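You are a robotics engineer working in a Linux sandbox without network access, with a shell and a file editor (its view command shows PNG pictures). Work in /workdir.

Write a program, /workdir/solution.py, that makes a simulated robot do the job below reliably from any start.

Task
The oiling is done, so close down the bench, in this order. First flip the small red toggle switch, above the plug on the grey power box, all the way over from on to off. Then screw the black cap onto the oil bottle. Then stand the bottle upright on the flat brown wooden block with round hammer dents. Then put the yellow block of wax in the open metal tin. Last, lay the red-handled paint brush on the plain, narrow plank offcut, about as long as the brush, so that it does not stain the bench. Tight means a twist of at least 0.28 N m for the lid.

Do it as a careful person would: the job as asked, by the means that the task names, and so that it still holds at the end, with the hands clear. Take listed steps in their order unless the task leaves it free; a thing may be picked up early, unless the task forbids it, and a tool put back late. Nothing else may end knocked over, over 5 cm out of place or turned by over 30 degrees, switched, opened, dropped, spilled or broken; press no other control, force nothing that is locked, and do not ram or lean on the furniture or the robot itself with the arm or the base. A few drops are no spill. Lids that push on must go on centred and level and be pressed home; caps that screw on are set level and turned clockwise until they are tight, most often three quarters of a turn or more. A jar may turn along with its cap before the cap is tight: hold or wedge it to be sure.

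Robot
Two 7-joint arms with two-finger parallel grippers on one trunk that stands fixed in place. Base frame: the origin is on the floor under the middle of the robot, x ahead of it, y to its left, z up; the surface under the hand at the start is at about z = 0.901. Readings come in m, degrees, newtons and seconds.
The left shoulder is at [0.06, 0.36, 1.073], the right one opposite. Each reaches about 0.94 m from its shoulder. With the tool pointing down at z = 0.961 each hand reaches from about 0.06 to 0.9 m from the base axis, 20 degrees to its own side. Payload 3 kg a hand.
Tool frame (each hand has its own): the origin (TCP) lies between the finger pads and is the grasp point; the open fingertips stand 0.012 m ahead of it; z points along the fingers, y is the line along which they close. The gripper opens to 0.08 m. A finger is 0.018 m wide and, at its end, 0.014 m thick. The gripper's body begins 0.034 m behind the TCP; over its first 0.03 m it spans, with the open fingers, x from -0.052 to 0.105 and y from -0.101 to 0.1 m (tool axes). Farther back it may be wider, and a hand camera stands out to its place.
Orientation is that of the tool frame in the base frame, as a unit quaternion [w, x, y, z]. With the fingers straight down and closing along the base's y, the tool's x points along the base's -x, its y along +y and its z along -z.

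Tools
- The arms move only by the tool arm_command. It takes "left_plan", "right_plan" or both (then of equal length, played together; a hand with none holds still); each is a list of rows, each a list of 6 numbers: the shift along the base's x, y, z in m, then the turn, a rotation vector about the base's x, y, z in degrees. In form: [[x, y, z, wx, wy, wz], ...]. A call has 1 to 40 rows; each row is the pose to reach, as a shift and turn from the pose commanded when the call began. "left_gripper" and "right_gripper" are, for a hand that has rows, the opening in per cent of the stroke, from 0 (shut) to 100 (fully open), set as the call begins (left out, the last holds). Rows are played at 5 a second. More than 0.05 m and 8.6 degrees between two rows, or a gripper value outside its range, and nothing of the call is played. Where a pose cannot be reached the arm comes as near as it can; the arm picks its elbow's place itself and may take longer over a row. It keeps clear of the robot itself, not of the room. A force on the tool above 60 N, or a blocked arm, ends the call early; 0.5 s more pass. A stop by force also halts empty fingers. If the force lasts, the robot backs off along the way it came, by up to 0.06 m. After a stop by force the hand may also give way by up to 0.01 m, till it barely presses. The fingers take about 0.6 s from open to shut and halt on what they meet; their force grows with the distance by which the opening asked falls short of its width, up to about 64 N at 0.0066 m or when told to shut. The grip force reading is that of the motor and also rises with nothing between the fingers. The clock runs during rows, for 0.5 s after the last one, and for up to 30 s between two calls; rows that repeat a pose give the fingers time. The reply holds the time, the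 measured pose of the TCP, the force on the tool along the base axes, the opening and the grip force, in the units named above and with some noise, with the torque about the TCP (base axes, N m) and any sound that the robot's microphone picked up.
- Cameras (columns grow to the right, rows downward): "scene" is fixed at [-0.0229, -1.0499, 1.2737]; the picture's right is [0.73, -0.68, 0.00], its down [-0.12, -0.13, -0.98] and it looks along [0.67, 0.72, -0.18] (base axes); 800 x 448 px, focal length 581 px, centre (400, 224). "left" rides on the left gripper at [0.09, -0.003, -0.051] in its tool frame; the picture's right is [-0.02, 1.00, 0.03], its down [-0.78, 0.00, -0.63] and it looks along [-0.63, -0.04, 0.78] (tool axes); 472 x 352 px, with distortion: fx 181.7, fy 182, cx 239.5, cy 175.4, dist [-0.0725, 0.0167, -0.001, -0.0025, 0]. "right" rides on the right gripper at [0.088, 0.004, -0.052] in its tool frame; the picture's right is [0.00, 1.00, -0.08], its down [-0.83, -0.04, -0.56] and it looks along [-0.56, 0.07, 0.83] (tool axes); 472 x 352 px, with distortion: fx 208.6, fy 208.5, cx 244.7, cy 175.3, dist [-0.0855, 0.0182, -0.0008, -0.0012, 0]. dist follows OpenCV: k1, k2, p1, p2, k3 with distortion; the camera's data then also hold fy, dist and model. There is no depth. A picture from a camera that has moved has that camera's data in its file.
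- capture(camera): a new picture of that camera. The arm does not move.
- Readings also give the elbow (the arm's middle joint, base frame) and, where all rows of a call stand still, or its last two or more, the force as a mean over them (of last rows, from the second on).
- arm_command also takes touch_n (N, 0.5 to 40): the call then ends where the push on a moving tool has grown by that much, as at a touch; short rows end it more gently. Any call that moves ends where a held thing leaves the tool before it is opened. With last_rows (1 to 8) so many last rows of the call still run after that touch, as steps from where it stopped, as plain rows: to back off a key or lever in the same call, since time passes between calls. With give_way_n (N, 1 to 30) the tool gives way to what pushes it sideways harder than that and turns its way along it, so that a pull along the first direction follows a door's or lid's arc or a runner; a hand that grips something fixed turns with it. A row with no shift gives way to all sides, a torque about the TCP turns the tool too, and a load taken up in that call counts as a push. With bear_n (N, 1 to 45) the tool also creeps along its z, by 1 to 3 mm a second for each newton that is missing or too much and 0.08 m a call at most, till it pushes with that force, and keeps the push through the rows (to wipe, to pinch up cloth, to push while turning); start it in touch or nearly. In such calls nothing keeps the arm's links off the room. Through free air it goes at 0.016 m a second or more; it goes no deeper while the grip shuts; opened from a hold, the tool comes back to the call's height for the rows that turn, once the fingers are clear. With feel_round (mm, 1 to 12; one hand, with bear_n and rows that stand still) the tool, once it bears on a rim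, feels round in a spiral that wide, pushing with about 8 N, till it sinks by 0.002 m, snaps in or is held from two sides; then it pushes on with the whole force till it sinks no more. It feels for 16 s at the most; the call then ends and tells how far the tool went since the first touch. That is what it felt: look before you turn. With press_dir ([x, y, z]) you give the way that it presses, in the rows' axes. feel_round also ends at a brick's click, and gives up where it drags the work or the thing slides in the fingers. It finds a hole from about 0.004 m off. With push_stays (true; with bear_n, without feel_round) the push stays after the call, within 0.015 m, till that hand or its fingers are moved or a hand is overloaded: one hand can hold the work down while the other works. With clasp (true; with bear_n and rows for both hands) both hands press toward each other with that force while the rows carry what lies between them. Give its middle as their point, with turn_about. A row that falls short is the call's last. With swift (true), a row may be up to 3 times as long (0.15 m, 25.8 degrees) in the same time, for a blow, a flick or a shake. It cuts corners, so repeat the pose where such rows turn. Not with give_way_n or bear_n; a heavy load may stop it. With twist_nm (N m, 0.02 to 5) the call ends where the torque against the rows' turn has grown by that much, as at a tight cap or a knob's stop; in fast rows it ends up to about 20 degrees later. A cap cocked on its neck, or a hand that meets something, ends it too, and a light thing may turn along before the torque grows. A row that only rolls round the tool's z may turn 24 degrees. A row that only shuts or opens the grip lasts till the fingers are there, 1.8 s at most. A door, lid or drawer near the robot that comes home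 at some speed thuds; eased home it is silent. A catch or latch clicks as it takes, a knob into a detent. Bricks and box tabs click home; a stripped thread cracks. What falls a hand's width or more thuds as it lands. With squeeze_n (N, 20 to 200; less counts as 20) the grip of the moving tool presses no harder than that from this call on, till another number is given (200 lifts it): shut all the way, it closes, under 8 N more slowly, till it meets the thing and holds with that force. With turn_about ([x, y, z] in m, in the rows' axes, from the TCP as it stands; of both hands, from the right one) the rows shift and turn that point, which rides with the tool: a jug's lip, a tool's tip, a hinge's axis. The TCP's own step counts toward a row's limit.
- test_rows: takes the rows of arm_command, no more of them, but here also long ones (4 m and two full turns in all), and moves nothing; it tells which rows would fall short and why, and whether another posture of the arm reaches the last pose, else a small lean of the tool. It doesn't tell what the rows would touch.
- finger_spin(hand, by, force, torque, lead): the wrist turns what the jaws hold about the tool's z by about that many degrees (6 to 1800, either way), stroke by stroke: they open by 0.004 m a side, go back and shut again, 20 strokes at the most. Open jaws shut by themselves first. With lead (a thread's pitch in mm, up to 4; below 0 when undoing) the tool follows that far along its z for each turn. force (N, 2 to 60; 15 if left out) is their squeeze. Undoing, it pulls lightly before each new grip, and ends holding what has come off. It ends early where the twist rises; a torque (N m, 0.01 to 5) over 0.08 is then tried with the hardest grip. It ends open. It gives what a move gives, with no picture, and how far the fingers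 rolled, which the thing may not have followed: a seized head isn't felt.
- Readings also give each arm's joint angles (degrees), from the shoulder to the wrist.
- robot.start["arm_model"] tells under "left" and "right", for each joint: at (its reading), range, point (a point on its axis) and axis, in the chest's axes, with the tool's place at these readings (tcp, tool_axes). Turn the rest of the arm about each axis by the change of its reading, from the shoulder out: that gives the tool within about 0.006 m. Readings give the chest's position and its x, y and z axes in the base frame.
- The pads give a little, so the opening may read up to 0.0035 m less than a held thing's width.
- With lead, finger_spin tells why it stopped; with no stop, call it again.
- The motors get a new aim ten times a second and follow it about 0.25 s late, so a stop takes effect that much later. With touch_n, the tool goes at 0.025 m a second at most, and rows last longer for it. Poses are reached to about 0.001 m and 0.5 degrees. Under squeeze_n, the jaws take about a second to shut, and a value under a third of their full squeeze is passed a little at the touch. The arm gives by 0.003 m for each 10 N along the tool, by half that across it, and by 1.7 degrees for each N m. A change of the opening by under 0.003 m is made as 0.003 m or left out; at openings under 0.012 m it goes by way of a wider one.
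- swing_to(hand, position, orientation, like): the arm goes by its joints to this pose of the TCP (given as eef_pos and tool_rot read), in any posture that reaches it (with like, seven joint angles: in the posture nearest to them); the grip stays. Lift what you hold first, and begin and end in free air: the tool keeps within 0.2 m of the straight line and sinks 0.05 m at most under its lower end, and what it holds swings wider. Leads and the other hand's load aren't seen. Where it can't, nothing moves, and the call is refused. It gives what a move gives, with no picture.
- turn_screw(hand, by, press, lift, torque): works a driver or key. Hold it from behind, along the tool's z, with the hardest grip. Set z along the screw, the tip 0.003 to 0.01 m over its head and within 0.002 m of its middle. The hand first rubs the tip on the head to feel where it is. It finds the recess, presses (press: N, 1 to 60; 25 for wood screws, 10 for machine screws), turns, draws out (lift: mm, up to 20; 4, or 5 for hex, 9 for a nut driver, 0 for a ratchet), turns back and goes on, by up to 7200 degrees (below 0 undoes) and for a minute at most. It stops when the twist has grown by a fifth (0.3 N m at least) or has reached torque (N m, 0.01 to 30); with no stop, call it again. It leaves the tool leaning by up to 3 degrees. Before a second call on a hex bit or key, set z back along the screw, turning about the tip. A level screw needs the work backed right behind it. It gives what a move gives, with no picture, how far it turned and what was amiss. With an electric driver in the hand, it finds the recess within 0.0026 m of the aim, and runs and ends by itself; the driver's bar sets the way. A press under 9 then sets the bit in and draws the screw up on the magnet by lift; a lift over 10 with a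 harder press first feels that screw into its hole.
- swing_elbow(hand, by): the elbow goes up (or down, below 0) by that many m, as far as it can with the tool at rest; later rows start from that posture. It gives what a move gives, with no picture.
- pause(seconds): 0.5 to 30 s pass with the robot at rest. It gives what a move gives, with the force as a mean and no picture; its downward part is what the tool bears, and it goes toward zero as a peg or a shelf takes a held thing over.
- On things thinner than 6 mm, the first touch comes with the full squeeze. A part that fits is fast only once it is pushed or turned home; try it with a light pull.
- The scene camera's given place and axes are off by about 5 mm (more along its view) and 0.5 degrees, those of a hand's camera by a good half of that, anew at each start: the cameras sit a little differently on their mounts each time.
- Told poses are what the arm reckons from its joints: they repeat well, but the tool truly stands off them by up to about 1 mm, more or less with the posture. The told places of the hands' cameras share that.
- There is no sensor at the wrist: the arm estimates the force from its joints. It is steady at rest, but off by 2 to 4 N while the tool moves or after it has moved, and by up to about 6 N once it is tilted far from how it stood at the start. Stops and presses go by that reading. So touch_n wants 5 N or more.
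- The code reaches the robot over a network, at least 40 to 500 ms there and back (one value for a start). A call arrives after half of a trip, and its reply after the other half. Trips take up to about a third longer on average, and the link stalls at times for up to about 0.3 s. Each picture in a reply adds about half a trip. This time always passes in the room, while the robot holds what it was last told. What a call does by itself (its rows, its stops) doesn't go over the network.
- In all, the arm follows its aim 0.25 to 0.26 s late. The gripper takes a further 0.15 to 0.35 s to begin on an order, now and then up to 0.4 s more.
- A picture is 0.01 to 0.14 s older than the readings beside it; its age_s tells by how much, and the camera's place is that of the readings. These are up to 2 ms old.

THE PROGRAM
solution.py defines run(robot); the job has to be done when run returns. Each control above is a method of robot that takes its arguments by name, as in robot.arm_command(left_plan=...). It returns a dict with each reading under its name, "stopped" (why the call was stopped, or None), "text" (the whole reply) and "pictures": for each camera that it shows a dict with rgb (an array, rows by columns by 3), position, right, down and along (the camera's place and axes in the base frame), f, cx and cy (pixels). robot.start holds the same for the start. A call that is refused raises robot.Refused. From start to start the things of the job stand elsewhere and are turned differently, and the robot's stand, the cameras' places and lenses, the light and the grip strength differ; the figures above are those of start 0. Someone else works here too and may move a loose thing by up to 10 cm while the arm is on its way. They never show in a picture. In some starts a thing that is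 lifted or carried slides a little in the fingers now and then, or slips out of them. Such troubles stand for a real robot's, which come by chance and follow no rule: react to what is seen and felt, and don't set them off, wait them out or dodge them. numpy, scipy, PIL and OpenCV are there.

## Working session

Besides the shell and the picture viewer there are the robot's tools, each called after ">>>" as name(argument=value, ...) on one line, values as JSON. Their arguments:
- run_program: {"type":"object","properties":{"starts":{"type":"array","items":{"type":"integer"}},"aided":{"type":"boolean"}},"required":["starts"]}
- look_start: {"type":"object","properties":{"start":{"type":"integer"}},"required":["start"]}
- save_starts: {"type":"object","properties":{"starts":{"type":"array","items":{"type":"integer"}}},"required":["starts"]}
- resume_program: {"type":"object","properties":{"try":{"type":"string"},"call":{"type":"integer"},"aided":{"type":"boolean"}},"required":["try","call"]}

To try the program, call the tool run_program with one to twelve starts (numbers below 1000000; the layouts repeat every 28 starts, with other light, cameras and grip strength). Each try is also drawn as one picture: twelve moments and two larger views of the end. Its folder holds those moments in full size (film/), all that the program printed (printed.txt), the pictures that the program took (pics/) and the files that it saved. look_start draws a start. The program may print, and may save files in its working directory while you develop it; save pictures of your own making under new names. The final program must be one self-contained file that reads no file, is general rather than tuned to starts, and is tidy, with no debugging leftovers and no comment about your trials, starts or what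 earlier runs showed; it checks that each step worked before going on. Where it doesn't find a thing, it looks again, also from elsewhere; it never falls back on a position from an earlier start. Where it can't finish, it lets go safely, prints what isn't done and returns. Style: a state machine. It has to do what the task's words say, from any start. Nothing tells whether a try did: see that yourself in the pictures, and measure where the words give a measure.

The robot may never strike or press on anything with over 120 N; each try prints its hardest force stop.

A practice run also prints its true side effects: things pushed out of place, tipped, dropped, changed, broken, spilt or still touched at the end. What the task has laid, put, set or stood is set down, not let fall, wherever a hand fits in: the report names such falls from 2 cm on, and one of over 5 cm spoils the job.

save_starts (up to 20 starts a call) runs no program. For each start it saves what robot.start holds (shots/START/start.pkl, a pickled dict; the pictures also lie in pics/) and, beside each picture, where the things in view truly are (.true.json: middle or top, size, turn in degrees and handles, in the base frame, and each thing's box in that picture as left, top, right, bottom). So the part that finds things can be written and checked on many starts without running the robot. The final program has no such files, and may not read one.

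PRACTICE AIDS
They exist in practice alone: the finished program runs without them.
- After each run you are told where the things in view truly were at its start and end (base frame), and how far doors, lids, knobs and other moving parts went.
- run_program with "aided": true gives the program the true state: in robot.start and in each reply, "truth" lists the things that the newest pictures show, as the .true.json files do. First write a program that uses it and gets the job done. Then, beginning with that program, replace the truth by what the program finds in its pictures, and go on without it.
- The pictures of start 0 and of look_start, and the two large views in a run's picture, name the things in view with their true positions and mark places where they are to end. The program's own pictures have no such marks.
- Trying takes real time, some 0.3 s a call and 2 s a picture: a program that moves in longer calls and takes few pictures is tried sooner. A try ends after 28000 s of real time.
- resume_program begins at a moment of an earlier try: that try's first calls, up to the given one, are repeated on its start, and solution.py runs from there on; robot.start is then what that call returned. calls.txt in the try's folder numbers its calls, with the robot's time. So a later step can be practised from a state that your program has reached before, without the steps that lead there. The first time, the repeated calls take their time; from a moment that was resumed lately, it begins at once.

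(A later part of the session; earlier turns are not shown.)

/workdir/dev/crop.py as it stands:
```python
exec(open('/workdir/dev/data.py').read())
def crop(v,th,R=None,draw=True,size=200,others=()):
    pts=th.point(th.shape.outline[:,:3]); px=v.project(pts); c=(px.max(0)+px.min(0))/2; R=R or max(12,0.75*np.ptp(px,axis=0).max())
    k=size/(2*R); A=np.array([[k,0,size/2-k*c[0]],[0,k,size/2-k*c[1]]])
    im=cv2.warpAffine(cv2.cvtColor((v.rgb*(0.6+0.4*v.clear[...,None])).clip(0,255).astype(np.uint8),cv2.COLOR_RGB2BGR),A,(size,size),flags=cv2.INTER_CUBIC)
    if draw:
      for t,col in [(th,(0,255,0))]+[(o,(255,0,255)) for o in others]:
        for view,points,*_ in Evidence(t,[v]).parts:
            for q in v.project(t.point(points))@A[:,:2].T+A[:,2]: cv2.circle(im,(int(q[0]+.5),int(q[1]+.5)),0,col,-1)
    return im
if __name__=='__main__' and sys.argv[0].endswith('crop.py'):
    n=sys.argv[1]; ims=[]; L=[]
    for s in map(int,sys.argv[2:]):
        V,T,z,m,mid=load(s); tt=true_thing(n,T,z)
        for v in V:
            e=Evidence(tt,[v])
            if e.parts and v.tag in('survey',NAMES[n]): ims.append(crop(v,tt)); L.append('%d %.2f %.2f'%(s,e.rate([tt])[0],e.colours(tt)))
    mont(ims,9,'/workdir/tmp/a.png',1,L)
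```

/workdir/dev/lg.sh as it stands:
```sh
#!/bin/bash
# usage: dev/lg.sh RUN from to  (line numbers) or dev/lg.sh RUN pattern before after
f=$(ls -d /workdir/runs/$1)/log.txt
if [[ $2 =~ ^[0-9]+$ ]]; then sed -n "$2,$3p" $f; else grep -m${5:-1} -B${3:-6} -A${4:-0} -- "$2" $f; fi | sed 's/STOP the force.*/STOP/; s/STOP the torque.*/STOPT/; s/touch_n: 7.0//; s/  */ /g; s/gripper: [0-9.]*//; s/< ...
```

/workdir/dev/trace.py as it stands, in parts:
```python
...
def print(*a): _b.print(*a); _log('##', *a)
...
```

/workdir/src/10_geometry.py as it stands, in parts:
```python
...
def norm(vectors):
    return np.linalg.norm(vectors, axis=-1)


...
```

>>> run_program(starts=[100,101,102,103,104,105,106,107,108,109,110,111])

```text
start 100: the program ran to its end; ended at 279 s after 147 calls; force stops 0; side effects: none; picture: runs/020_start100/film.png
truly, at the start (base frame, m): power switch middle [0.83, -0.575, 1.098], turned to 24.9 degrees (shut -25.0, open 25.0); linseed oil bottle middle [0.615, -0.173, 0.976], turned -176.0 degrees; striking block middle [0.744, 0.02, 0.905], turned 169.0 degrees; beeswax block middle [0.706, -0.257, 0.904], turned 106.0 degrees; open tin middle [0.922, -0.32, 0.923], turned -61.0 degrees; paint brush middle [0.653, -0.438, 0.9], turned -52.0 degrees; wood offcut middle [0.531, 0.04, 0.909], turned -128.0 degrees; lid middle [0.536, -0.24, 0.9], turned -30.0 degrees
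truly, at the end (base frame, m): power switch middle [0.83, -0.575, 1.085], turned to -25.0 degrees (shut -25.0, open 25.0); linseed oil bottle middle [0.744, 0.02, 1.003], turned 138.0 degrees; striking block middle [0.744, 0.02, 0.905], turned 169.0 degrees; beeswax block middle [0.922, -0.32, 0.925], turned 11.0 degrees; open tin middle [0.921, -0.32, 0.923], turned -60.0 degrees; paint brush middle [0.532, 0.042, 0.935], turned 51.0 degrees; wood offcut middle [0.531, 0.04, 0.909], turned -128.0 degrees
truly, parts that move: power switch turns from -25 (shut) to 25 (open) degrees: 24.9 at the start, -25 to 24.9 on the way, -25 at the end; vice jaw slides from -70 (shut) to 49 (open) mm: -0 at the start, -0 to -0 on the way, -0 at the end; vice handle turns from 0 (shut) to 360 (open) degrees: -0 at the start, -0 to -0 on the way, -0 at the end; square lock nut turns from 0 (shut) to 180 (open) degrees: 180 at the start, 180 to 180 on the way, 180 at the end; second timber screw slides from 0 (shut) to 35 (open) mm: 0 at the start, 0 to 0 on the way, 0 at the end; first timber screw slides from 0 (shut) to 35 (open) mm: 0 at the start, 0 to 0 on the way, 0 at the end
All done.

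start 101: the program ran to its end; ended at 235 s after 117 calls; force stops 0; side effects: none; picture: runs/020_start101/film.png
truly, at the start (base frame, m): power switch middle [0.787, -0.638, 1.106], turned to 24.9 degrees (shut -25.0, open 25.0); linseed oil bottle middle [0.625, -0.286, 0.984], turned -52.0 degrees; striking block middle [0.658, -0.089, 0.912], turned 47.0 degrees; beeswax block middle [0.532, -0.228, 0.912], turned -131.0 degrees; open tin middle [0.822, -0.351, 0.931], turned 130.0 degrees; paint brush middle [0.603, -0.513, 0.908], turned -47.0 degrees; wood offcut middle [0.389, -0.123, 0.916], turned 97.0 degrees
truly, at the end (base frame, m): power switch middle [0.787, -0.638, 1.094], turned to -25.0 degrees (shut -25.0, open 25.0); linseed oil bottle middle [0.658, -0.088, 1.008], turned -82.0 degrees; striking block middle [0.658, -0.089, 0.912], turned 47.0 degrees; beeswax block middle [0.825, -0.352, 0.933], turned -5.0 degrees; open tin middle [0.825, -0.351, 0.931], turned 132.0 degrees; paint brush middle [0.391, -0.123, 0.941], turned 95.0 degrees; wood offcut middle [0.389, -0.123, 0.916], turned 97.0 degrees
truly, parts that move: power switch turns from -25 (shut) to 25 (open) degrees: 24.9 at the start, -25 to 24.9 on the way, -25 at the end; vice jaw slides from -70 (shut) to 49 (open) mm: -0 at the start, -0 to -0 on the way, -0 at the end; vice handle turns from 0 (shut) to 360 (open) degrees: -0 at the start, -0 to -0 on the way, -0 at the end; second timber screw slides from 0 (shut) to 35 (open) mm: 0 at the start, 0 to 0 on the way, 0 at the end; first timber screw slides from 0 (shut) to 35 (open) mm: 0 at the start, 0 to 0 on the way, 0 at the end
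All done.

start 102: the program ran to its end; ended at 271 s after 127 calls; force stops 0; side effects: none; picture: runs/020_start102/film.png
truly, at the start (base frame, m): power switch middle [0.774, -0.679, 1.1], turned to 24.9 degrees (shut -25.0, open 25.0); linseed oil bottle middle [0.545, -0.073, 0.978], turned 139.0 degrees; striking block middle [0.629, -0.159, 0.906], turned -46.0 degrees; beeswax block middle [0.535, -0.427, 0.906], turned -115.0 degrees; open tin middle [0.796, -0.379, 0.925], turned -19.0 degrees; paint brush middle [0.584, -0.572, 0.902], turned -45.0 degrees; wood offcut middle [0.384, -0.083, 0.912], turned -128.0 degrees; lid middle [0.422, -0.393, 0.902], turned -54.0 degrees
truly, at the end (base frame, m): power switch middle [0.774, -0.679, 1.088], turned to -25.0 degrees (shut -25.0, open 25.0); linseed oil bottle middle [0.628, -0.16, 1.001], turned 94.0 degrees; striking block middle [0.629, -0.159, 0.906], turned -46.0 degrees; beeswax block middle [0.799, -0.38, 0.927], turned 12.0 degrees; open tin middle [0.799, -0.381, 0.925], turned -18.0 degrees; paint brush middle [0.385, -0.082, 0.939], turned -129.0 degrees; wood offcut middle [0.384, -0.083, 0.912], turned -128.0 degrees
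truly, parts that move: power switch turns from -25 (shut) to 25 (open) degrees: 24.9 at the start, -25 to 24.9 on the way, -25 at the end; vice jaw slides from -70 (shut) to 49 (open) mm: -0 at the start, -0 to -0 on the way, -0 at the end; square lock nut turns from 0 (shut) to 180 (open) degrees: 180 at the start, 180 to 180 on the way, 180 at the end; vice handle turns from 0 (shut) to 360 (open) degrees: -0 at the start, -0 to -0 on the way, -0 at the end; second timber screw slides from 0 (shut) to 35 (open) mm: 0 at the start, 0 to 0 on the way, 0 at the end; bolt drawer slides from 0 (shut) to 330 (open) mm: 0 at the start, 0 to 0 on the way, 0 at the end
All done.

start 103: the program ran to its end; ended at 215 s after 117 calls; force stops 0; side effects: none; picture: runs/020_start103/film.png
truly, at the start (base frame, m): power switch middle [0.744, -0.667, 1.111], turned to 24.9 degrees (shut -25.0, open 25.0); linseed oil bottle middle [0.548, -0.229, 0.988], turned 56.0 degrees; striking block middle [0.559, -0.018, 0.916], turned 158.0 degrees; beeswax block middle [0.603, -0.324, 0.916], turned 152.0 degrees; open tin middle [0.786, -0.38, 0.936], turned -36.0 degrees; paint brush middle [0.564, -0.538, 0.913], turned -47.0 degrees; wood offcut middle [0.303, -0.106, 0.921], turned 52.0 degrees; lid middle [0.473, -0.381, 0.912], turned -69.0 degrees
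truly, at the end (base frame, m): power switch middle [0.744, -0.667, 1.098], turned to -25.0 degrees (shut -25.0, open 25.0); linseed oil bottle middle [0.558, -0.013, 1.012], turned 56.0 degrees; striking block middle [0.559, -0.018, 0.916], turned 158.0 degrees; beeswax block middle [0.786, -0.383, 0.938], turned 89.0 degrees; open tin middle [0.786, -0.384, 0.936], turned -35.0 degrees; paint brush middle [0.302, -0.107, 0.945], turned -128.0 degrees; wood offcut middle [0.303, -0.106, 0.921], turned 52.0 degrees
truly, parts that move: power switch turns from -25 (shut) to 25 (open) degrees: 24.9 at the start, -25 to 24.9 on the way, -25 at the end; vice jaw slides from -70 (shut) to 49 (open) mm: -0 at the start, -0 to -0 on the way, -0 at the end; vice handle turns from 0 (shut) to 360 (open) degrees: -0 at the start, -0 to -0 on the way, -0 at the end; square lock nut turns from 0 (shut) to 180 (open) degrees: 180 at the start, 180 to 180 on the way, 180 at the end; bolt drawer slides from 0 (shut) to 330 (open) mm: 0 at the start, 0 to 0 on the way, 0 at the end; second timber screw slides from 0 (shut) to 35 (open) mm: 0 at the start, 0 to 0 on the way, 0 at the end
All done.

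start 104: the program ran to its end; ended at 253 s after 146 calls; force stops 0; side effects: none; picture: runs/020_start104/film.png
truly, at the start (base frame, m): power switch middle [0.791, -0.603, 1.114], turned to 24.9 degrees (shut -25.0, open 25.0); linseed oil bottle middle [0.642, -0.241, 0.992], turned 80.0 degrees; striking block middle [0.659, 0.028, 0.921], turned -49.0 degrees; beeswax block middle [0.464, -0.24, 0.92], turned -52.0 degrees; open tin middle [0.835, -0.316, 0.939], turned 49.0 degrees; paint brush middle [0.652, -0.533, 0.916], turned -43.0 degrees; wood offcut middle [0.377, -0.115, 0.926], turned -160.0 degrees; lid middle [0.541, -0.294, 0.916], turned -12.0 degrees; battery charger middle [0.714, -0.407, 0.935], turned -46.0 degrees; battery charger plug middle [0.791, -0.602, 1.023], turned -136.0 degrees; vice jaw middle [0.519, -0.54, 0.841], slid to -0.0 (shut -0.07, open 0.049)
truly, at the end (base frame, m): power switch middle [0.791, -0.603, 1.102], turned to -25.0 degrees (shut -25.0, open 25.0); linseed oil bottle middle [0.658, 0.029, 1.017], turned 50.0 degrees; striking block middle [0.659, 0.028, 0.921], turned -49.0 degrees; beeswax block middle [0.839, -0.312, 0.94], turned -2.0 degrees; open tin middle [0.838, -0.312, 0.939], turned 49.0 degrees; paint brush middle [0.378, -0.117, 0.953], turned -160.0 degrees; wood offcut middle [0.377, -0.115, 0.926], turned -160.0 degrees
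truly, parts that move: power switch turns from -25 (shut) to 25 (open) degrees: 24.9 at the start, -25 to 24.9 on the way, -25 at the end; vice jaw slides from -70 (shut) to 49 (open) mm: -0 at the start, -0 to -0 on the way, -0 at the end; vice handle turns from 0 (shut) to 360 (open) degrees: -0 at the start, -0 to -0 on the way, -0 at the end; square lock nut turns from 0 (shut) to 180 (open) degrees: 180 at the start, 180 to 180 on the way, 180 at the end; second timber screw slides from 0 (shut) to 35 (open) mm: 0 at the start, 0 to 0 on the way, 0 at the end; first timber screw slides from 0 (shut) to 35 (open) mm: 0 at the start, 0 to 0 on the way, 0 at the end
All done.

start 105: the program ran to its end; ended at 225 s after 123 calls; force stops 0; side effects: none; picture: runs/020_start105/film.png
truly, at the start (base frame, m): power switch middle [0.949, 0.237, 1.115], turned to 24.9 degrees (shut -25.0, open 25.0); linseed oil bottle middle [0.496, 0.308, 0.993], turned 129.0 degrees; striking block middle [0.361, 0.524, 0.921], turned -175.0 degrees; beeswax block middle [0.596, 0.251, 0.921], turned 82.0 degrees; open tin middle [0.768, 0.486, 0.94], turned -176.0 degrees; paint brush middle [0.75, 0.169, 0.917], turned 8.0 degrees; wood offcut middle [0.33, 0.228, 0.926], turned 36.0 degrees; lid middle [0.513, 0.201, 0.917], turned 54.0 degrees; oak peg middle [0.59, 0.505, 0.921], turned -65.0 degrees
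truly, at the end (base frame, m): power switch middle [0.949, 0.237, 1.102], turned to -25.0 degrees (shut -25.0, open 25.0); linseed oil bottle middle [0.361, 0.525, 1.018], turned 99.0 degrees; striking block middle [0.361, 0.524, 0.921], turned -175.0 degrees; beeswax block middle [0.767, 0.482, 0.942], turned -100.0 degrees; open tin middle [0.767, 0.481, 0.94], turned -176.0 degrees; paint brush middle [0.33, 0.228, 0.952], turned 36.0 degrees; wood offcut middle [0.33, 0.228, 0.926], turned 36.0 degrees; lid middle [0.361, 0.525, 1.097], turned -83.0 degrees; oak peg middle [0.5, 0.809, 0.921], turned -87.0 degrees
truly, parts that move: power switch turns from -25 (shut) to 25 (open) degrees: 24.9 at the start, -25 to 24.9 on the way, -25 at the end; second timber screw slides from 0 (shut) to 35 (open) mm: 0 at the start, 0 to 0 on the way, 0 at the end; vice jaw slides from -70 (shut) to 49 (open) mm: -0 at the start, -0 to -0 on the way, -0 at the end; vice handle turns from 0 (shut) to 360 (open) degrees: -0 at the start, -0 to -0 on the way, -0 at the end; square lock nut turns from 0 (shut) to 180 (open) degrees: 180 at the start, 180 to 180 on the way, 180 at the end; bolt drawer slides from 0 (shut) to 330 (open) mm: 0 at the start, 0 to 0 on the way, 0 at the end
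All done.

start 106: the program ran to its end; ended at 190 s after 109 calls; force stops 0; side effects: none; picture: runs/020_start106/film.png
truly, at the start (base frame, m): power switch middle [0.813, -0.656, 1.103], turned to 24.9 degrees (shut -25.0, open 25.0); linseed oil bottle middle [0.564, -0.255, 0.981], turned 175.0 degrees; striking block middle [0.655, -0.128, 0.909], turned -33.0 degrees; beeswax block middle [0.787, -0.342, 0.909], turned 44.0 degrees; open tin middle [0.914, -0.409, 0.928], turned -16.0 degrees; paint brush middle [0.625, -0.555, 0.905], turned -39.0 degrees; wood offcut middle [0.469, -0.043, 0.913], turned 83.0 degrees
truly, at the end (base frame, m): power switch middle [0.813, -0.656, 1.091], turned to -25.0 degrees (shut -25.0, open 25.0); linseed oil bottle middle [0.656, -0.128, 1.005], turned 144.0 degrees; striking block middle [0.655, -0.128, 0.909], turned -33.0 degrees; beeswax block middle [0.922, -0.403, 0.929], turned -146.0 degrees; open tin middle [0.922, -0.403, 0.928], turned -17.0 degrees; paint brush middle [0.467, -0.043, 0.938], turned 82.0 degrees; wood offcut middle [0.469, -0.043, 0.913], turned 83.0 degrees
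truly, parts that move: power switch turns from -25 (shut) to 25 (open) degrees: 24.9 at the start, -25 to 24.9 on the way, -25 at the end; vice jaw slides from -70 (shut) to 49 (open) mm: -0 at the start, -0 to -0 on the way, -0 at the end; square lock nut turns from 0 (shut) to 180 (open) degrees: 180 at the start, 180 to 180 on the way, 180 at the end; vice handle turns from 0 (shut) to 360 (open) degrees: -0 at the start, -0 to -0 on the way, -0 at the end; bolt drawer slides from 0 (shut) to 330 (open) mm: 0 at the start, 0 to 0 on the way, 0 at the end; second timber screw slides from 0 (shut) to 35 (open) mm: 0 at the start, 0 to 0 on the way, 0 at the end
All done.

start 107: the program ran to its end; ended at 218 s after 121 calls; force stops 0; side effects: none; picture: runs/020_start107/film.png
truly, at the start (base frame, m): power switch middle [0.802, -0.642, 1.108], turned to 24.9 degrees (shut -25.0, open 25.0); linseed oil bottle middle [0.678, -0.284, 0.986], turned -179.0 degrees; striking block middle [0.734, -0.122, 0.915], turned 62.0 degrees; beeswax block middle [0.615, -0.389, 0.914], turned 38.0 degrees; open tin middle [0.879, -0.402, 0.933], turned 112.0 degrees; paint brush middle [0.623, -0.506, 0.91], turned -51.0 degrees; wood offcut middle [0.529, -0.145, 0.919], turned -50.0 degrees
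truly, at the end (base frame, m): power switch middle [0.802, -0.642, 1.095], turned to -25.0 degrees (shut -25.0, open 25.0); linseed oil bottle middle [0.733, -0.123, 1.013], turned 175.0 degrees; striking block middle [0.734, -0.122, 0.915], turned 62.0 degrees; beeswax block middle [0.874, -0.4, 0.934], turned 158.0 degrees; open tin middle [0.874, -0.4, 0.933], turned 106.0 degrees; paint brush middle [0.528, -0.145, 0.945], turned -51.0 degrees; wood offcut middle [0.526, -0.146, 0.919], turned -49.0 degrees
truly, parts that move: power switch turns from -25 (shut) to 25 (open) degrees: 24.9 at the start, -25 to 24.9 on the way, -25 at the end; vice jaw slides from -70 (shut) to 49 (open) mm: -0 at the start, -0 to -0 on the way, -0 at the end; vice handle turns from 0 (shut) to 360 (open) degrees: -0 at the start, -0 to -0 on the way, -0 at the end; square lock nut turns from 0 (shut) to 180 (open) degrees: 180 at the start, 180 to 180 on the way, 180 at the end; bolt drawer slides from 0 (shut) to 330 (open) mm: 0 at the start, 0 to 0 on the way, 0 at the end; second timber screw slides from 0 (shut) to 35 (open) mm: 0 at the start, 0 to 0 on the way, 0 at the end
All done.

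start 108: the program ran to its end; ended at 219 s after 115 calls; force stops 0; side effects: none; picture: runs/020_start108/film.png
truly, at the start (base frame, m): power switch middle [0.829, -0.616, 1.107], turned to 24.9 degrees (shut -25.0, open 25.0); linseed oil bottle middle [0.58, -0.071, 0.984], turned -74.0 degrees; striking block middle [0.707, -0.124, 0.913], turned -45.0 degrees; beeswax block middle [0.603, -0.318, 0.912], turned 168.0 degrees; open tin middle [0.845, -0.341, 0.931], turned -64.0 degrees; paint brush middle [0.626, -0.507, 0.909], turned -45.0 degrees; wood offcut middle [0.446, -0.17, 0.918], turned 149.0 degrees
truly, at the end (base frame, m): power switch middle [0.829, -0.616, 1.094], turned to -25.0 degrees (shut -25.0, open 25.0); linseed oil bottle middle [0.706, -0.126, 1.01], turned -119.0 degrees; striking block middle [0.707, -0.124, 0.913], turned -45.0 degrees; beeswax block middle [0.846, -0.342, 0.934], turned 57.0 degrees; open tin middle [0.846, -0.342, 0.931], turned -64.0 degrees; paint brush middle [0.449, -0.172, 0.944], turned -32.0 degrees; wood offcut middle [0.446, -0.17, 0.918], turned 149.0 degrees
truly, parts that move: power switch turns from -25 (shut) to 25 (open) degrees: 24.9 at the start, -25 to 24.9 on the way, -25 at the end; vice jaw slides from -70 (shut) to 49 (open) mm: -0 at the start, -0 to -0 on the way, -0 at the end; vice handle turns from 0 (shut) to 360 (open) degrees: -0 at the start, -0 to -0 on the way, -0 at the end; square lock nut turns from 0 (shut) to 180 (open) degrees: 180 at the start, 180 to 180 on the way, 180 at the end; bolt drawer slides from 0 (shut) to 330 (open) mm: 0 at the start, 0 to 0 on the way, 0 at the end; second timber screw slides from 0 (shut) to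 35 (open) mm: 0 at the start, 0 to 0 on the way, 0 at the end
All done.

start 109: the program ran to its end; ended at 279 s after 161 calls; force stops 0; side effects: none; picture: runs/020_start109/film.png
truly, at the start (base frame, m): power switch middle [0.987, -0.166, 1.116], turned to 24.9 degrees (shut -25.0, open 25.0); linseed oil bottle middle [0.559, -0.068, 0.993], turned 41.0 degrees; striking block middle [0.489, 0.168, 0.922], turned -9.0 degrees; beeswax block middle [0.574, 0.023, 0.921], turned 12.0 degrees; open tin middle [0.649, -0.066, 0.94], turned 92.0 degrees; paint brush middle [0.777, -0.206, 0.918], turned -4.0 degrees; wood offcut middle [0.372, -0.074, 0.928], turned -128.0 degrees; oak peg middle [0.649, 0.172, 0.921], turned -69.0 degrees; wood chip middle [0.687, 0.029, 0.911], turned 180.0 degrees; lid middle [0.629, -0.151, 0.917], turned 34.0 degrees
truly, at the end (base frame, m): power switch middle [0.987, -0.166, 1.103], turned to -25.0 degrees (shut -25.0, open 25.0); linseed oil bottle middle [0.49, 0.179, 1.02], turned 8.0 degrees; striking block middle [0.489, 0.168, 0.922], turned -9.0 degrees; beeswax block middle [0.646, -0.06, 0.942], turned -59.0 degrees; open tin middle [0.646, -0.06, 0.94], turned 94.0 degrees; paint brush middle [0.371, -0.073, 0.954], turned 52.0 degrees; wood offcut middle [0.372, -0.074, 0.928], turned -128.0 degrees
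truly, parts that move: power switch turns from -25 (shut) to 25 (open) degrees: 24.9 at the start, -25 to 24.9 on the way, -25 at the end; second timber screw slides from 0 (shut) to 35 (open) mm: 0 at the start, 0 to 0 on the way, 0 at the end; vice jaw slides from -70 (shut) to 49 (open) mm: -0 at the start, -0 to -0 on the way, -0 at the end; first timber screw slides from 0 (shut) to 35 (open) mm: 0 at the start, 0 to 0 on the way, 0 at the end; vice handle turns from 0 (shut) to 360 (open) degrees: -0 at the start, -0 to -0 on the way, -0 at the end; square lock nut turns from 0 (shut) to 180 (open) degrees: 180 at the start, 180 to 180 on the way, 180 at the end; bolt drawer slides from 0 (shut) to 330 (open) mm: 0 at the start, 0 to 0 on the way, 0 at the end
STAND_BOTTLE: there is no free way to the work
All done.

start 110: the program ran to its end; ended at 195 s after 106 calls; force stops 0; side effects: none; picture: runs/020_start110/film.png
truly, at the start (base frame, m): power switch middle [0.808, -0.638, 1.106], turned to 24.9 degrees (shut -25.0, open 25.0); linseed oil bottle middle [0.678, -0.324, 0.983], turned -143.0 degrees; striking block middle [0.735, -0.067, 0.911], turned 81.0 degrees; beeswax block middle [0.521, -0.247, 0.911], turned 62.0 degrees; open tin middle [0.852, -0.301, 0.93], turned -65.0 degrees; paint brush middle [0.618, -0.51, 0.908], turned -40.0 degrees; wood offcut middle [0.497, -0.124, 0.917], turned 61.0 degrees
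truly, at the end (base frame, m): power switch middle [0.808, -0.638, 1.093], turned to -25.0 degrees (shut -25.0, open 25.0); linseed oil bottle middle [0.737, -0.068, 1.007], turned -171.0 degrees; striking block middle [0.735, -0.067, 0.911], turned 81.0 degrees; beeswax block middle [0.857, -0.302, 0.932], turned 152.0 degrees; open tin middle [0.857, -0.302, 0.93], turned -64.0 degrees; paint brush middle [0.498, -0.122, 0.943], turned 61.0 degrees; wood offcut middle [0.497, -0.124, 0.917], turned 61.0 degrees
truly, parts that move: power switch turns from -25 (shut) to 25 (open) degrees: 24.9 at the start, -25 to 24.9 on the way, -25 at the end; vice jaw slides from -70 (shut) to 49 (open) mm: -0 at the start, -0 to -0 on the way, -0 at the end; square lock nut turns from 0 (shut) to 180 (open) degrees: 180 at the start, 180 to 180 on the way, 180 at the end; bolt drawer slides from 0 (shut) to 330 (open) mm: 0 at the start, 0 to 0 on the way, 0 at the end; vice handle turns from 0 (shut) to 360 (open) degrees: -0 at the start, -0 to -0 on the way, -0 at the end; second timber screw slides from 0 (shut) to 35 (open) mm: 0 at the start, 0 to 0 on the way, 0 at the end; first timber screw slides from 0 (shut) to 35 (open) mm: 0 at the start, 0 to 0 on the way, 0 at the end
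All done.

start 111: the program ran to its end; ended at 215 s after 120 calls; force stops 0; side effects: none; picture: runs/020_start111/film.png
truly, at the start (base frame, m): power switch middle [0.79, -0.586, 1.113], turned to 24.9 degrees (shut -25.0, open 25.0); linseed oil bottle middle [0.605, -0.188, 0.991], turned -102.0 degrees; striking block middle [0.648, 0.04, 0.92], turned 147.0 degrees; beeswax block middle [0.491, -0.141, 0.919], turned 121.0 degrees; open tin middle [0.829, -0.245, 0.938], turned -121.0 degrees; paint brush middle [0.603, -0.46, 0.915], turned -49.0 degrees; wood offcut middle [0.37, -0.035, 0.925], turned 41.0 degrees; lid middle [0.537, -0.281, 0.915], turned -78.0 degrees
truly, at the end (base frame, m): power switch middle [0.79, -0.586, 1.1], turned to -25.0 degrees (shut -25.0, open 25.0); linseed oil bottle middle [0.647, 0.041, 1.017], turned -132.0 degrees; striking block middle [0.648, 0.04, 0.92], turned 147.0 degrees; beeswax block middle [0.828, -0.245, 0.939], turned -172.0 degrees; open tin middle [0.828, -0.245, 0.938], turned -122.0 degrees; paint brush middle [0.371, -0.034, 0.951], turned -139.0 degrees; wood offcut middle [0.37, -0.035, 0.925], turned 41.0 degrees
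truly, parts that move: power switch turns from -25 (shut) to 25 (open) degrees: 24.9 at the start, -25 to 24.9 on the way, -25 at the end; vice jaw slides from -70 (shut) to 49 (open) mm: -0 at the start, -0 to -0 on the way, -0 at the end; vice handle turns from 0 (shut) to 360 (open) degrees: -0 at the start, -0 to -0 on the way, -0 at the end; square lock nut turns from 0 (shut) to 180 (open) degrees: 180 at the start, 180 to 180 on the way, 180 at the end; bolt drawer slides from 0 (shut) to 330 (open) mm: 0 at the start, 0 to 0 on the way, 0 at the end; second timber screw slides from 0 (shut) to 35 (open) mm: 0 at the start, 0 to 0 on the way, 0 at the end; first timber screw slides from 0 (shut) to 35 (open) mm: 0 at the start, 0 to 0 on the way, 0 at the end
All done.
```

```bash
cd /workdir && cat > dev/moves.py <<'E'
import sys,glob,re,numpy as np
for f in sorted(glob.glob('runs/'+sys.argv[1]+'/log.txt')):
    pos={}; out=[]; taps=0
    for l in open(f):
        if 'survey z' in l:
            for m in re.finditer(r'(?:; |\d )([a-z ]+) \[([^\]]+)\]', l): pos[m[1]]=np.array(m[2].split(),float)
        m=re.match(r'\s+locate ([a-z ]+) (True|False) \[([^\]]+)\] yaw\S+ s(\S+)', l)
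        if m:
            p=np.array(m[3].split(),float)
            if m[2]=='False': out.append('miss '+m[1])
            elif not last.count('deliver<') or 'home_in' in last:
                d=np.linalg.norm(p-pos[m[1]])
                if d>6: out.append('%s %.0f'%(m[1],d))
            pos[m[1]]=p
        if 'snap#' in l: last=l
        taps+='feel<tap' in l
    print(f.split('/')[1], 'taps',taps, out)
E
python dev/moves.py '020*'; dev/lg.sh 020_start109 '## STAND' 14 45
```

```text
020_start100 taps 4 ['miss block', 'miss block', 'miss tin']
020_start101 taps 7 ['miss tin']
020_start102 taps 1 ['miss tin', 'miss offcut']
020_start103 taps 1 ['miss tin', 'miss tin']
020_start104 taps 17 ['miss tin', 'miss offcut']
020_start105 taps 4 []
020_start106 taps 1 ['miss tin', 'miss offcut']
020_start107 taps 3 ['miss offcut']
020_start108 taps 4 []
020_start109 taps 2 ['cap 297', 'miss tin', 'miss tin', 'miss offcut']
020_start110 taps 1 ['miss tin']
020_start111 taps 6 ['miss tin']
70 t124 l grip<regrip<stroke n1 p558.6,-69.1,1082.7 o30.7 F2,-1,1 Mz0.01 q squeeze_n: 200,  
71 t125 l move<shift<lift_by_cap n4 p558.6,-68.6,1137.6 o30.7 F2,-0,-4 Mz-0.03 q 
72 snap#19 l lift_by_cap<seat_cap
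 refine lift_by_cap [559.4 -68.8 911.4] yaw0 s0.08
73 t130 r go<try_travel<travel n19 p526.8,-123.6,1057.0 o79.9 F0,4,-2 Mz-0.14 q109,-84,-82,156,29,-25,-106  
74 t132 r go<try_travel<travel n0 p527.2,-123.8,1058.3 o79.9 F0,5,-3 Mz0.05 q112,-54,-104,152,-50,-31,-26 by: 0.3 
75 t134 r move<hold_bottle<tighten_cap n5 p556.4,-72.5,1048.1 o79.9 F-0,3,-3 Mz0.13 q 
76 t135 r grip<hold_bottle<tighten_cap n1 p556.3,-72.4,1048.0 o61.5 F-1,3,-3 Mz0.16 q squeeze_n: 200,  
77 t137 l turn<twist_home<tighten_cap n30 p559.1,-69.2,1138.0 o30.7 F1,-1,-4 Mz0.11 q twist_nm: 0.28 STOPT
78 t138 l turn<twist_home<tighten_cap n1 p559.4,-69.3,1137.9 o30.7 F1,-1,-3 Mz0.35 q 
79 t139 l turn<twist_home<tighten_cap n1 p559.5,-68.9,1137.1 o30.7 F0,-0,-5 Mz0.54 q 
80 t140 l turn<twist_home<tighten_cap n1 p559.4,-69.3,1138.2 o30.7 F-1,-2,-3 Mz0.10 q 
81 t140 r grip<tighten_cap n1 p556.3,-72.7,1048.6 o79.9 F-1,3,-4 Mz-0.19 q  
82 t142 r move<tighten_cap n3 p527.4,-124.0,1058.7 o79.9 F-0,4,-3 Mz-0.18 q 
## STAND_BOTTLE: there is no free way to the work
83 t143 l move<rise<clear_hands n2 p558.9,-69.6,1187.4 o30.7 F1,0,-3 Mz-0.07 q 
84 t148 r go<try_travel<travel n19 p366.1,-797.9,1338.3 o79.9 F-2,1,-1 Mz0.11 q53,-32,-77,75,-32,110,-33  
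85 t150 r go<try_travel<travel n0 p367.6,-798.5,1337.3 o79.9 F0,2,-0 Mz-0.08 q61,-2,-114,78,-2,102,-54 by: 0.3 
86 t154 r swing<park<try_travel n0 p367.3,-797.8,1338.2 o79.9 F0,3,-1 Mz-0.04 q-37,1,-18,78,0,101,-55 
87 t154 l go<try_travel<travel n2 p558.8,-69.3,1137.0 o30.7 F1,1,-2 Mz0.13 q-2,28,56,83,-23,81,-120 
88 t156 l go<try_travel<travel n0 p559.1,-69.5,1136.4 o30.7 F1,-0,-4 Mz0.09 q23,20,21,84,-7,78,-130 by: 0.3 
89 t160 l feel<put_back<clear_hands n20 p558.5,-68.8,1082.8 o30.7 F1,-1,-3 Mz0.10 q STOP
90 t162 l grip<let_go<put_back n1 p558.5,-68.8,1082.8 o37.7 F1,-0,-0 Mz0.08 q  
91 t163 l move<shift<let_go n4 p558.4,-68.8,1132.5 o37.7 F-0,-1,-1 Mz-0.16 q 
92 t169 l go<try_travel<travel n22 p375.7,760.0,1330.5 o79.9 F2,-0,-1 Mz0.00 q-24,-5,-26,85,-2,100,-58  
93 t171 l go<try_travel<travel n1 p366.7,798.3,1337.3 o79.9 F2,0,-2 Mz0.07 q-26,1,-29,78,0,102,-55  
94 snap#20 l survey<survey
95 snap#21 r survey<survey
 survey z 0.9114 power box [1001.7 -167.7 911.4] yaw-1 s0.33; beam [823.7 142.4 911.4] yaw89 s0.55; charger [795.2 -85.4 911.4] yaw-1 s0.33; bottle [557.1 -69.2 911.4] ya
111 t195 l go<try_travel<travel n19 p366.0,797.4,1338.7 o79.9 F-0,-2,-1 Mz-0.06 q-29,1,-26,77,1,102,-55  
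112 t197 r go<try_travel<travel n7 p557.6,-69.2,1150.2 o54.0 F0,2,-1 Mz0.06 q-21,4,53,104,-4,74,33  
113 snap#32 r seize<pick_up<deliver<stand_bottle
 locate bottle True [557.1 -68. 911.4] yaw0 s0.28 
114 t198 r go<try_travel<travel n1 p557.2,-68.0,1150.2 o54.0 F1,2,-2 Mz0.16 q-21,4,53,104,-4,74,33  
115 t202 r feel<seize<pick_up n11 p557.2,-67.7,1080.3 o54.0 F-0,2,-0 Mz0.03 q 
116 t204 r grip<seize<pick_up n1 p557.2,-67.7,1080.3 o30.5 F-0,2,-0 Mz0.02 q squeeze_n: 200,  
117 t205 r move<seize<pick_up n4 p556.8,-67.9,1151.1 o30.5 F1,2,-5 Mz-0.09 q 
118 t207 r go<try_travel<travel n7 p489.3,164.6,1139.6 o30.5 F-0,0,-3 Mz0.01 q14,31,51,76,-25,84,64 
119 t209 r go<try_travel<travel n0 p488.8,165.5,1140.6 o30.5 F0,1,-4 Mz-0.08 q33,24,23,77,-10,81,56 by: 0.3 
120 snap#33 r carry<set_down<deliver<stand_bottle
 grasp [ 0.1 0.3 168.9] [-0.2 -0.1 -0.1] held [489. 164.8 971.7] yaw0 s0.28 
 locate block True [489.7 167.1 911.4] yaw81 s0.61 
121 t210 r go<try_travel<travel n1 p490.1,166.9,1140.2 o30.5 F-1,1,-4 Mz-0.12 q33,25,23,76,-10,81,57 
122 t213 r feel<set_down<deliver n15 p490.1,167.6,1106.9 o30.4 F-1,2,-2 Mz0.10 q STOP
123 t214 r grip<let_go<set_down n1 p490.0,167.6,1107.3 o44.4 F-0,2,-0 Mz0.11 q  
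124 t215 r move<shift<let_go n3 p490.1,167.4,1136.9 o44.4 F0,2,0 Mz-0.04 q 
125 t216 r move<rise<deliver n2 p489.3,167.3,1186.5 o44.4 F0,2,0 Mz-0.07 q 
126 snap#34 r inspect<deliver<stand_bottle
 locate bottle True [490.4 178.7 938. ] yaw-0 s0.24 
127 t225 r go<try_travel<travel n7 p557.2,17.8,1003.6 o62.4 F0,1,-1 Mz0.07 q20,18,19,106,-7,57,30  
128 snap#35 r seize<pick_up<deliver<stow_wax
 locate wax True [576.4 22.4 911.4] yaw14 s0.48 
129 t226 r go<try_travel<travel n1 p557.9,18.1,1004.0 o62.4 F0,2,0 Mz-0.02 q19,18,20,106,-7,57,28  
130 t230 r feel<seize<pick_up n12 p558.2,17.5,933.1 o62.4 F0,1,0 Mz0.23 q 
131 t232 r grip<seize<pick_up n1 p558.1,17.4,933.2 o39.5 F0,1,0 Mz0.22 q squeeze_n: 30,  
132 t233 r move<seize<pick_up n4 p558.5,18.0,1003.6 o39.5 F-0,2,-2 Mz-0.30 q 
133 t237 r go<try_travel<travel n12 p643.2,-59.0,1061.9 o39.5 F-2,3,-3 Mz0.20 q2,36,16,78,40,94,60 
134 snap#36 r carry<set_down<deliver<stow_wax
 refine follow_slide [ 639. -53.3 1033.8] yaw130 s0.33
 grasp [20.5 0.4 20.5] [ 6.2 -0.2 179.7] held [ 639. -53.3 1033.8] yaw130 s0.48 
```

```bash
cd /workdir && cat dev/rundata.py dev/replay.py && python dev/rundata.py 020_start109:32,33,34,19
```

```text
exec(open('/workdir/dev/crop.py').read())
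def load_run(d):
    d=glob.glob('/workdir/runs/'+d)[0] if not d.startswith('/') else d
    P=pickle.load(open(d+'/pics.pkl','rb')); K=pickle.load(open(d+'/states.pkl','rb'))
    for p in P: p['rgb']=cv2.imdecode(p['rgb'],1)
    st=dict(P[0]['readings']); st['pictures']={p['cam']:p for p in P[:2]}
    M={h:ArmModel(st,h) for h in('left','right')}; mounts={h:K[-1]['mounts'][h].copy() if K else np.zeros(6) for h in M}
    V=[]
    for p in P:
        r=p['readings']; C=[M[h].hull(np.array(r[h+'_joint angles']),np.vstack([M[h].body,M[h].finger_spheres(r[h+'_opening'])])) for h in M]
        v=View(p,mounts[p['cam']],np.vstack([c[0][0] for c in C]),np.concatenate([c[1] for c in C])); v.tag=p['tag']; v.truth=p['truth']; v.cam=p['cam']; v.readings=r; V.append(v)
        v.pose=np.array(r[v.cam+'_eef_pos']),Rotation.from_quat(r[v.cam+'_tool_rot'],scalar_first=True).as_matrix()
    return V,K,mounts
def bgr(v): return cv2.cvtColor(v.rgb.clip(0,255).astype(np.uint8),cv2.COLOR_RGB2BGR)
def overlay(v,things,k=2,gamma=1):
    im=cv2.resize(bgr(v),None,fx=k,fy=k,interpolation=cv2.INTER_CUBIC); im=(255*(im/255.)**gamma).astype(np.uint8)
    for t in things:
        for view,points,*_ in Evidence(t,[v]).parts:
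            for q in (v.project(t.point(points))+0.5)*k: cv2.circle(im,(int(q[0]),int(q[1])),1,(0,255,0),-1)
    return im
if sys.argv[0].endswith('rundata.py'):
    ims=[];L=[]
    for a in sys.argv[1:]:
        d,ii=a.split(':'); V,K,m=load_run(d)
        for i in map(int,ii.split(',')):
            i%=len(V); k=[k for k in K if k['pic']<=i][-1] if K and K[0]['pic']<=i else None; T=[]
            if k:
                sh=lambda n: CAPPED_BOTTLE if n=='bottle' and 'cap' not in k['things'] else SHAPES[n]
                T=[Thing(sh(n),*t) for n,t in {**k['things'],**k['held']}.items() if n not in('beam','charger')]
            ims.append(overlay(V[i],T)); L.append(a.split(':')[0]+' #%d'%i)
    c=2 if len(ims)<=4 else 3 if len(ims)<=9 else 4
    mont(ims,c,'/workdir/tmp/a.png',1.75/c,L)
exec(open('/workdir/dev/rundata.py').read())
class FakeRobot:
    def __init__(s,st): s.start=st
def replay(run,i):
    """bench, handling as they were after picture i"""
    V,K,m=load_run(run); d=glob.glob('/workdir/runs/'+run)[0]; P=pickle.load(open(d+'/pics.pkl','rb'))
    st=dict(P[0]['readings']); st['pictures']={p['cam']:p for p in P[:2]}
    rb=FakeRobot(st); rd=dict(P[i]['readings']); H=[Hand(rb,rd,x) for x in('left','right')]; H[0].other,H[1].other=H[1],H[0]
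    B=Bench(rb,H); k=[k for k in K if k['pic']<=i][-1]; B.height=k['height']
    sh=lambda n: CAPPED_BOTTLE if n=='bottle' and 'cap' not in k['things'] else SHAPES[n]
    B.things={n:Thing(sh(n),*t) for n,t in k['things'].items()}
    for n,t in k['held'].items():
        h=H[P[i]['cam']=='right']; h.load=Load(n,B.things[n],Grasp(0,0,h.opening).between(Thing(sh(n),*t),h.pose))
    return B,Handling(B),V
import re
def before(run,pat):
    """state at the last picture before a log pattern, with the joints and pose of the last move"""
    L=open('/workdir/runs/'+run+'/log.txt').read(); L=L[:L.index(pat)]; i=int(re.findall(r'snap#(\d+)',L)[-1])
    B,W,V=replay(run,i); return B,W,V,B.hands[V[i].cam=='right'],i
def desc(axes): return '%4d/%3d'%(heading(np.cross(axes[:,1],UP)),np.degrees(np.arcsin(-axes[2,0])))
```

View /workdir/tmp/a.png

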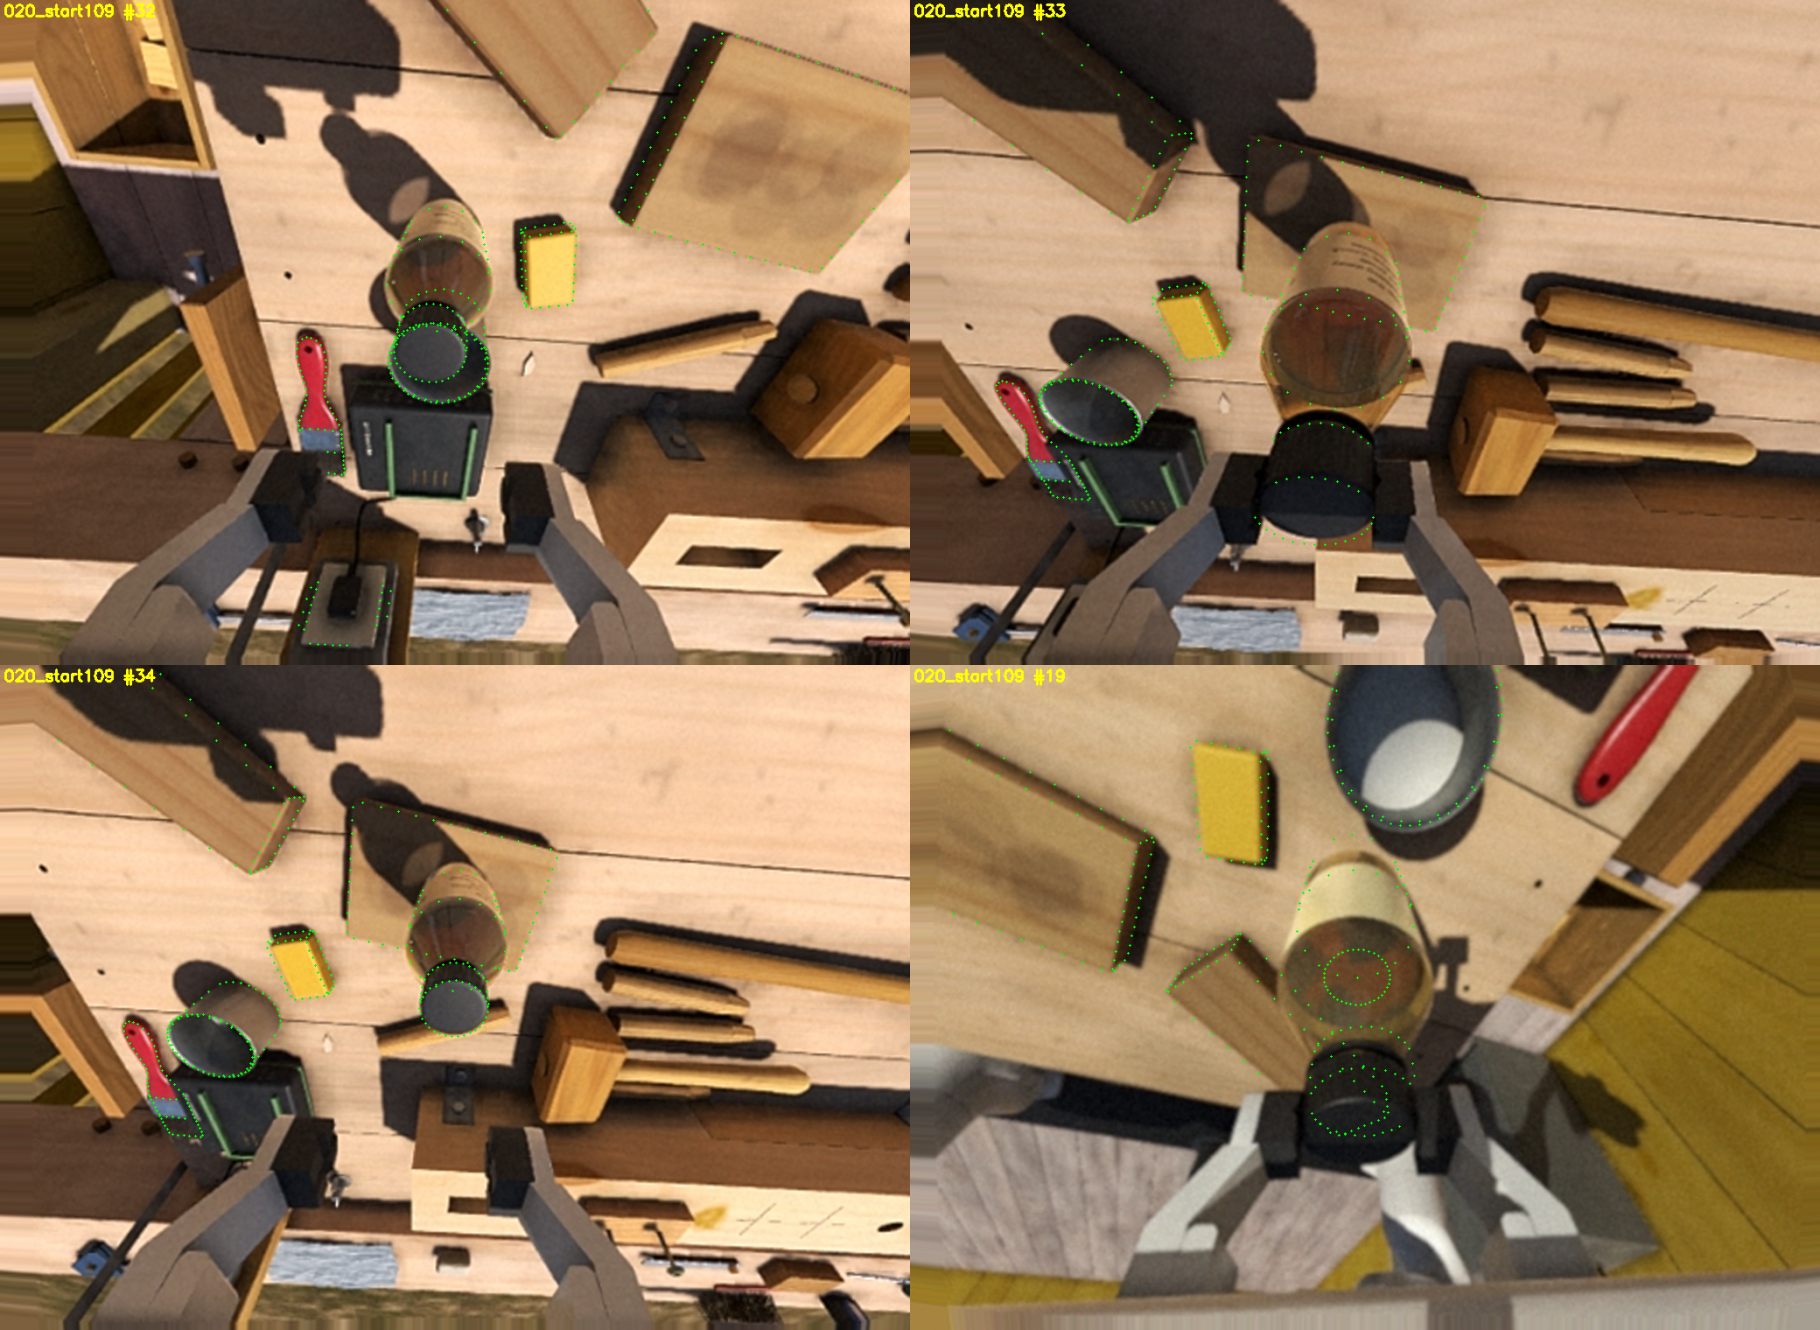

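```bash
cd /workdir && ls runs/020_start109 | head -20; for s in 100 101 102 103 104 105 106 107 108 109 110 111; do grep -m1 'survey z' runs/020_start$s/log.txt | sed 's/yaw[-0-9]* //g; s/  */ /g; s/beam[^;]*;//; s/charger[^;]*;//; s/ [0-9.]* *\]/]/g' ; done
```

```text
calls.txt
film
film.png
log.txt
pics
pics.pkl
printed.txt
solution.py
states.pkl
 survey z 0.8919 power box [ 840. -585.5] s0.39;  bottle [ 614.8 -172.2] s0.34;  tin [ 923.1 -318.9] s0.45; block [744.4 19.6] s0.56; offcut [532. 41.] s0.55; cap [ 536.1 -239.] s0.42; wax [ 707.4 -256.] s0.35; brush [ 654.3 -437.4] s0.45
 survey z 0.8991 power box [ 798.3 -646.9] s0.40;  bottle [ 624.6 -285.3] s0.31;  tin [ 822.7 -349.] s0.44; block [658. -87.7] s0.46; offcut [ 388.9 -121.5] s0.51; cap [ 483.2 -295.9] s0.44; wax [ 532.1 -226.5] s0.40; brush [ 604. -511.9] s0.38
 survey z 0.8936 power box [ 784.8 -687.8] s0.39;  bottle [544.1 -73.2] s0.37;  tin [ 796.3 -378.8] s0.42; block [ 628.7 -159.4] s0.49; offcut [383.8 -82.2] s0.55; cap [ 422.1 -393.2] s0.43; wax [ 535.7 -426.1] s0.40; brush [ 585.6 -571.1] s0.38
 survey z 0.9050 power box [ 753.5 -676.] s0.34;  bottle [ 547.4 -228.8] s0.40;  tin [ 786. -378.9] s0.44; block [558. -17.4] s0.52; offcut [ 302.9 -105.6] s0.50; cap [ 472.4 -380.] s0.43; wax [ 603.6 -323.9] s0.35; brush [ 564.8 -537.3] s0.33
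 survey z 0.9087 power box [ 803.4 -612.8] s0.43;  bottle [ 642.8 -241.8] s0.33;  tin [ 837. -314.4] s0.44; block [659.2 27.7] s0.48; offcut [ 378.3 -115.8] s0.56; cap [ 541.4 -294.1] s0.38; wax [ 465.2 -239.9] s0.44; brush [ 653.6 -533.5] s0.40
 survey z 0.9084 power box [963. 238.] s0.43;  bottle [494.3 307.1] s0.40;  tin [767.1 486.8] s0.45; block [358.9 523.8] s0.46; offcut [328.8 227.2] s0.42; cap [512. 199.9] s0.38; wax [595. 250.8] s0.34; brush [749.6 169.5] s0.41
 survey z 0.8991 power box [ 822.9 -662.9] s0.44;  bottle [ 563.7 -254.1] s0.36;  tin [ 913.3 -408.6] s0.47; block [ 655. -128.1] s0.48; offcut [468.4 -43.8] s0.56; cap [ 526.8 -432.2] s0.36; wax [ 785.3 -340.1] s0.37; brush [ 625.5 -553.7] s0.41
 survey z 0.9013 power box [ 812.5 -652.2] s0.20;  bottle [ 677. -283.] s0.28;  tin [ 878.7 -400.6] s0.42; block [ 733.2 -121.] s0.53; offcut [ 528.7 -143.9] s0.53; cap [ 585.8 -316.2] s0.38; wax [ 614.1 -388.3] s0.39; brush [ 624.8 -505.7] s0.31
 survey z 0.9013 power box [ 841. -625.1] s0.37;  bottle [579.2 -70.9] s0.36;  tin [ 846.3 -340.7] s0.41; block [ 706.3 -124.9] s0.49; offcut [ 446.5 -170.4] s0.55; cap [ 520. -376.7] s0.39; wax [ 604.5 -317.4] s0.40; brush [ 627.4 -506.8] s0.38
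 survey z 0.9114 power box [ 999.2 -167.6] s0.34;  bottle [558. -70.2] s0.30;  tin [650.2 -67.3] s0.41; block [488.6 164.7] s0.51; offcut [372.6 -74.9] s0.46; cap [ 629. -152.9] s0.27; wax [574.4 20.9] s0.40; brush [ 777.2 -206.6] s0.40
 survey z 0.8998 power box [ 816.1 -647.9] s0.39;  bottle [ 677. -324.3] s0.28;  tin [ 853. -301.] s0.41; block [735.2 -67.8] s0.52; offcut [ 497.5 -123.5] s0.55; cap [ 551.6 -360.2] s0.41; wax [ 521.8 -247.6] s0.45; brush [ 619.2 -509.5] s0.35
 survey z 0.9070 power box [ 802. -597.2] s0.41;  bottle [ 604.9 -190.] s0.35;  tin [ 831.3 -245.3] s0.41; block [647.8 38.1] s0.46; offcut [370.5 -36.6] s0.52; cap [ 537. -281.8] s0.40; wax [ 491.4 -142.3] s0.41; brush [ 604.9 -460.7] s0.43
```

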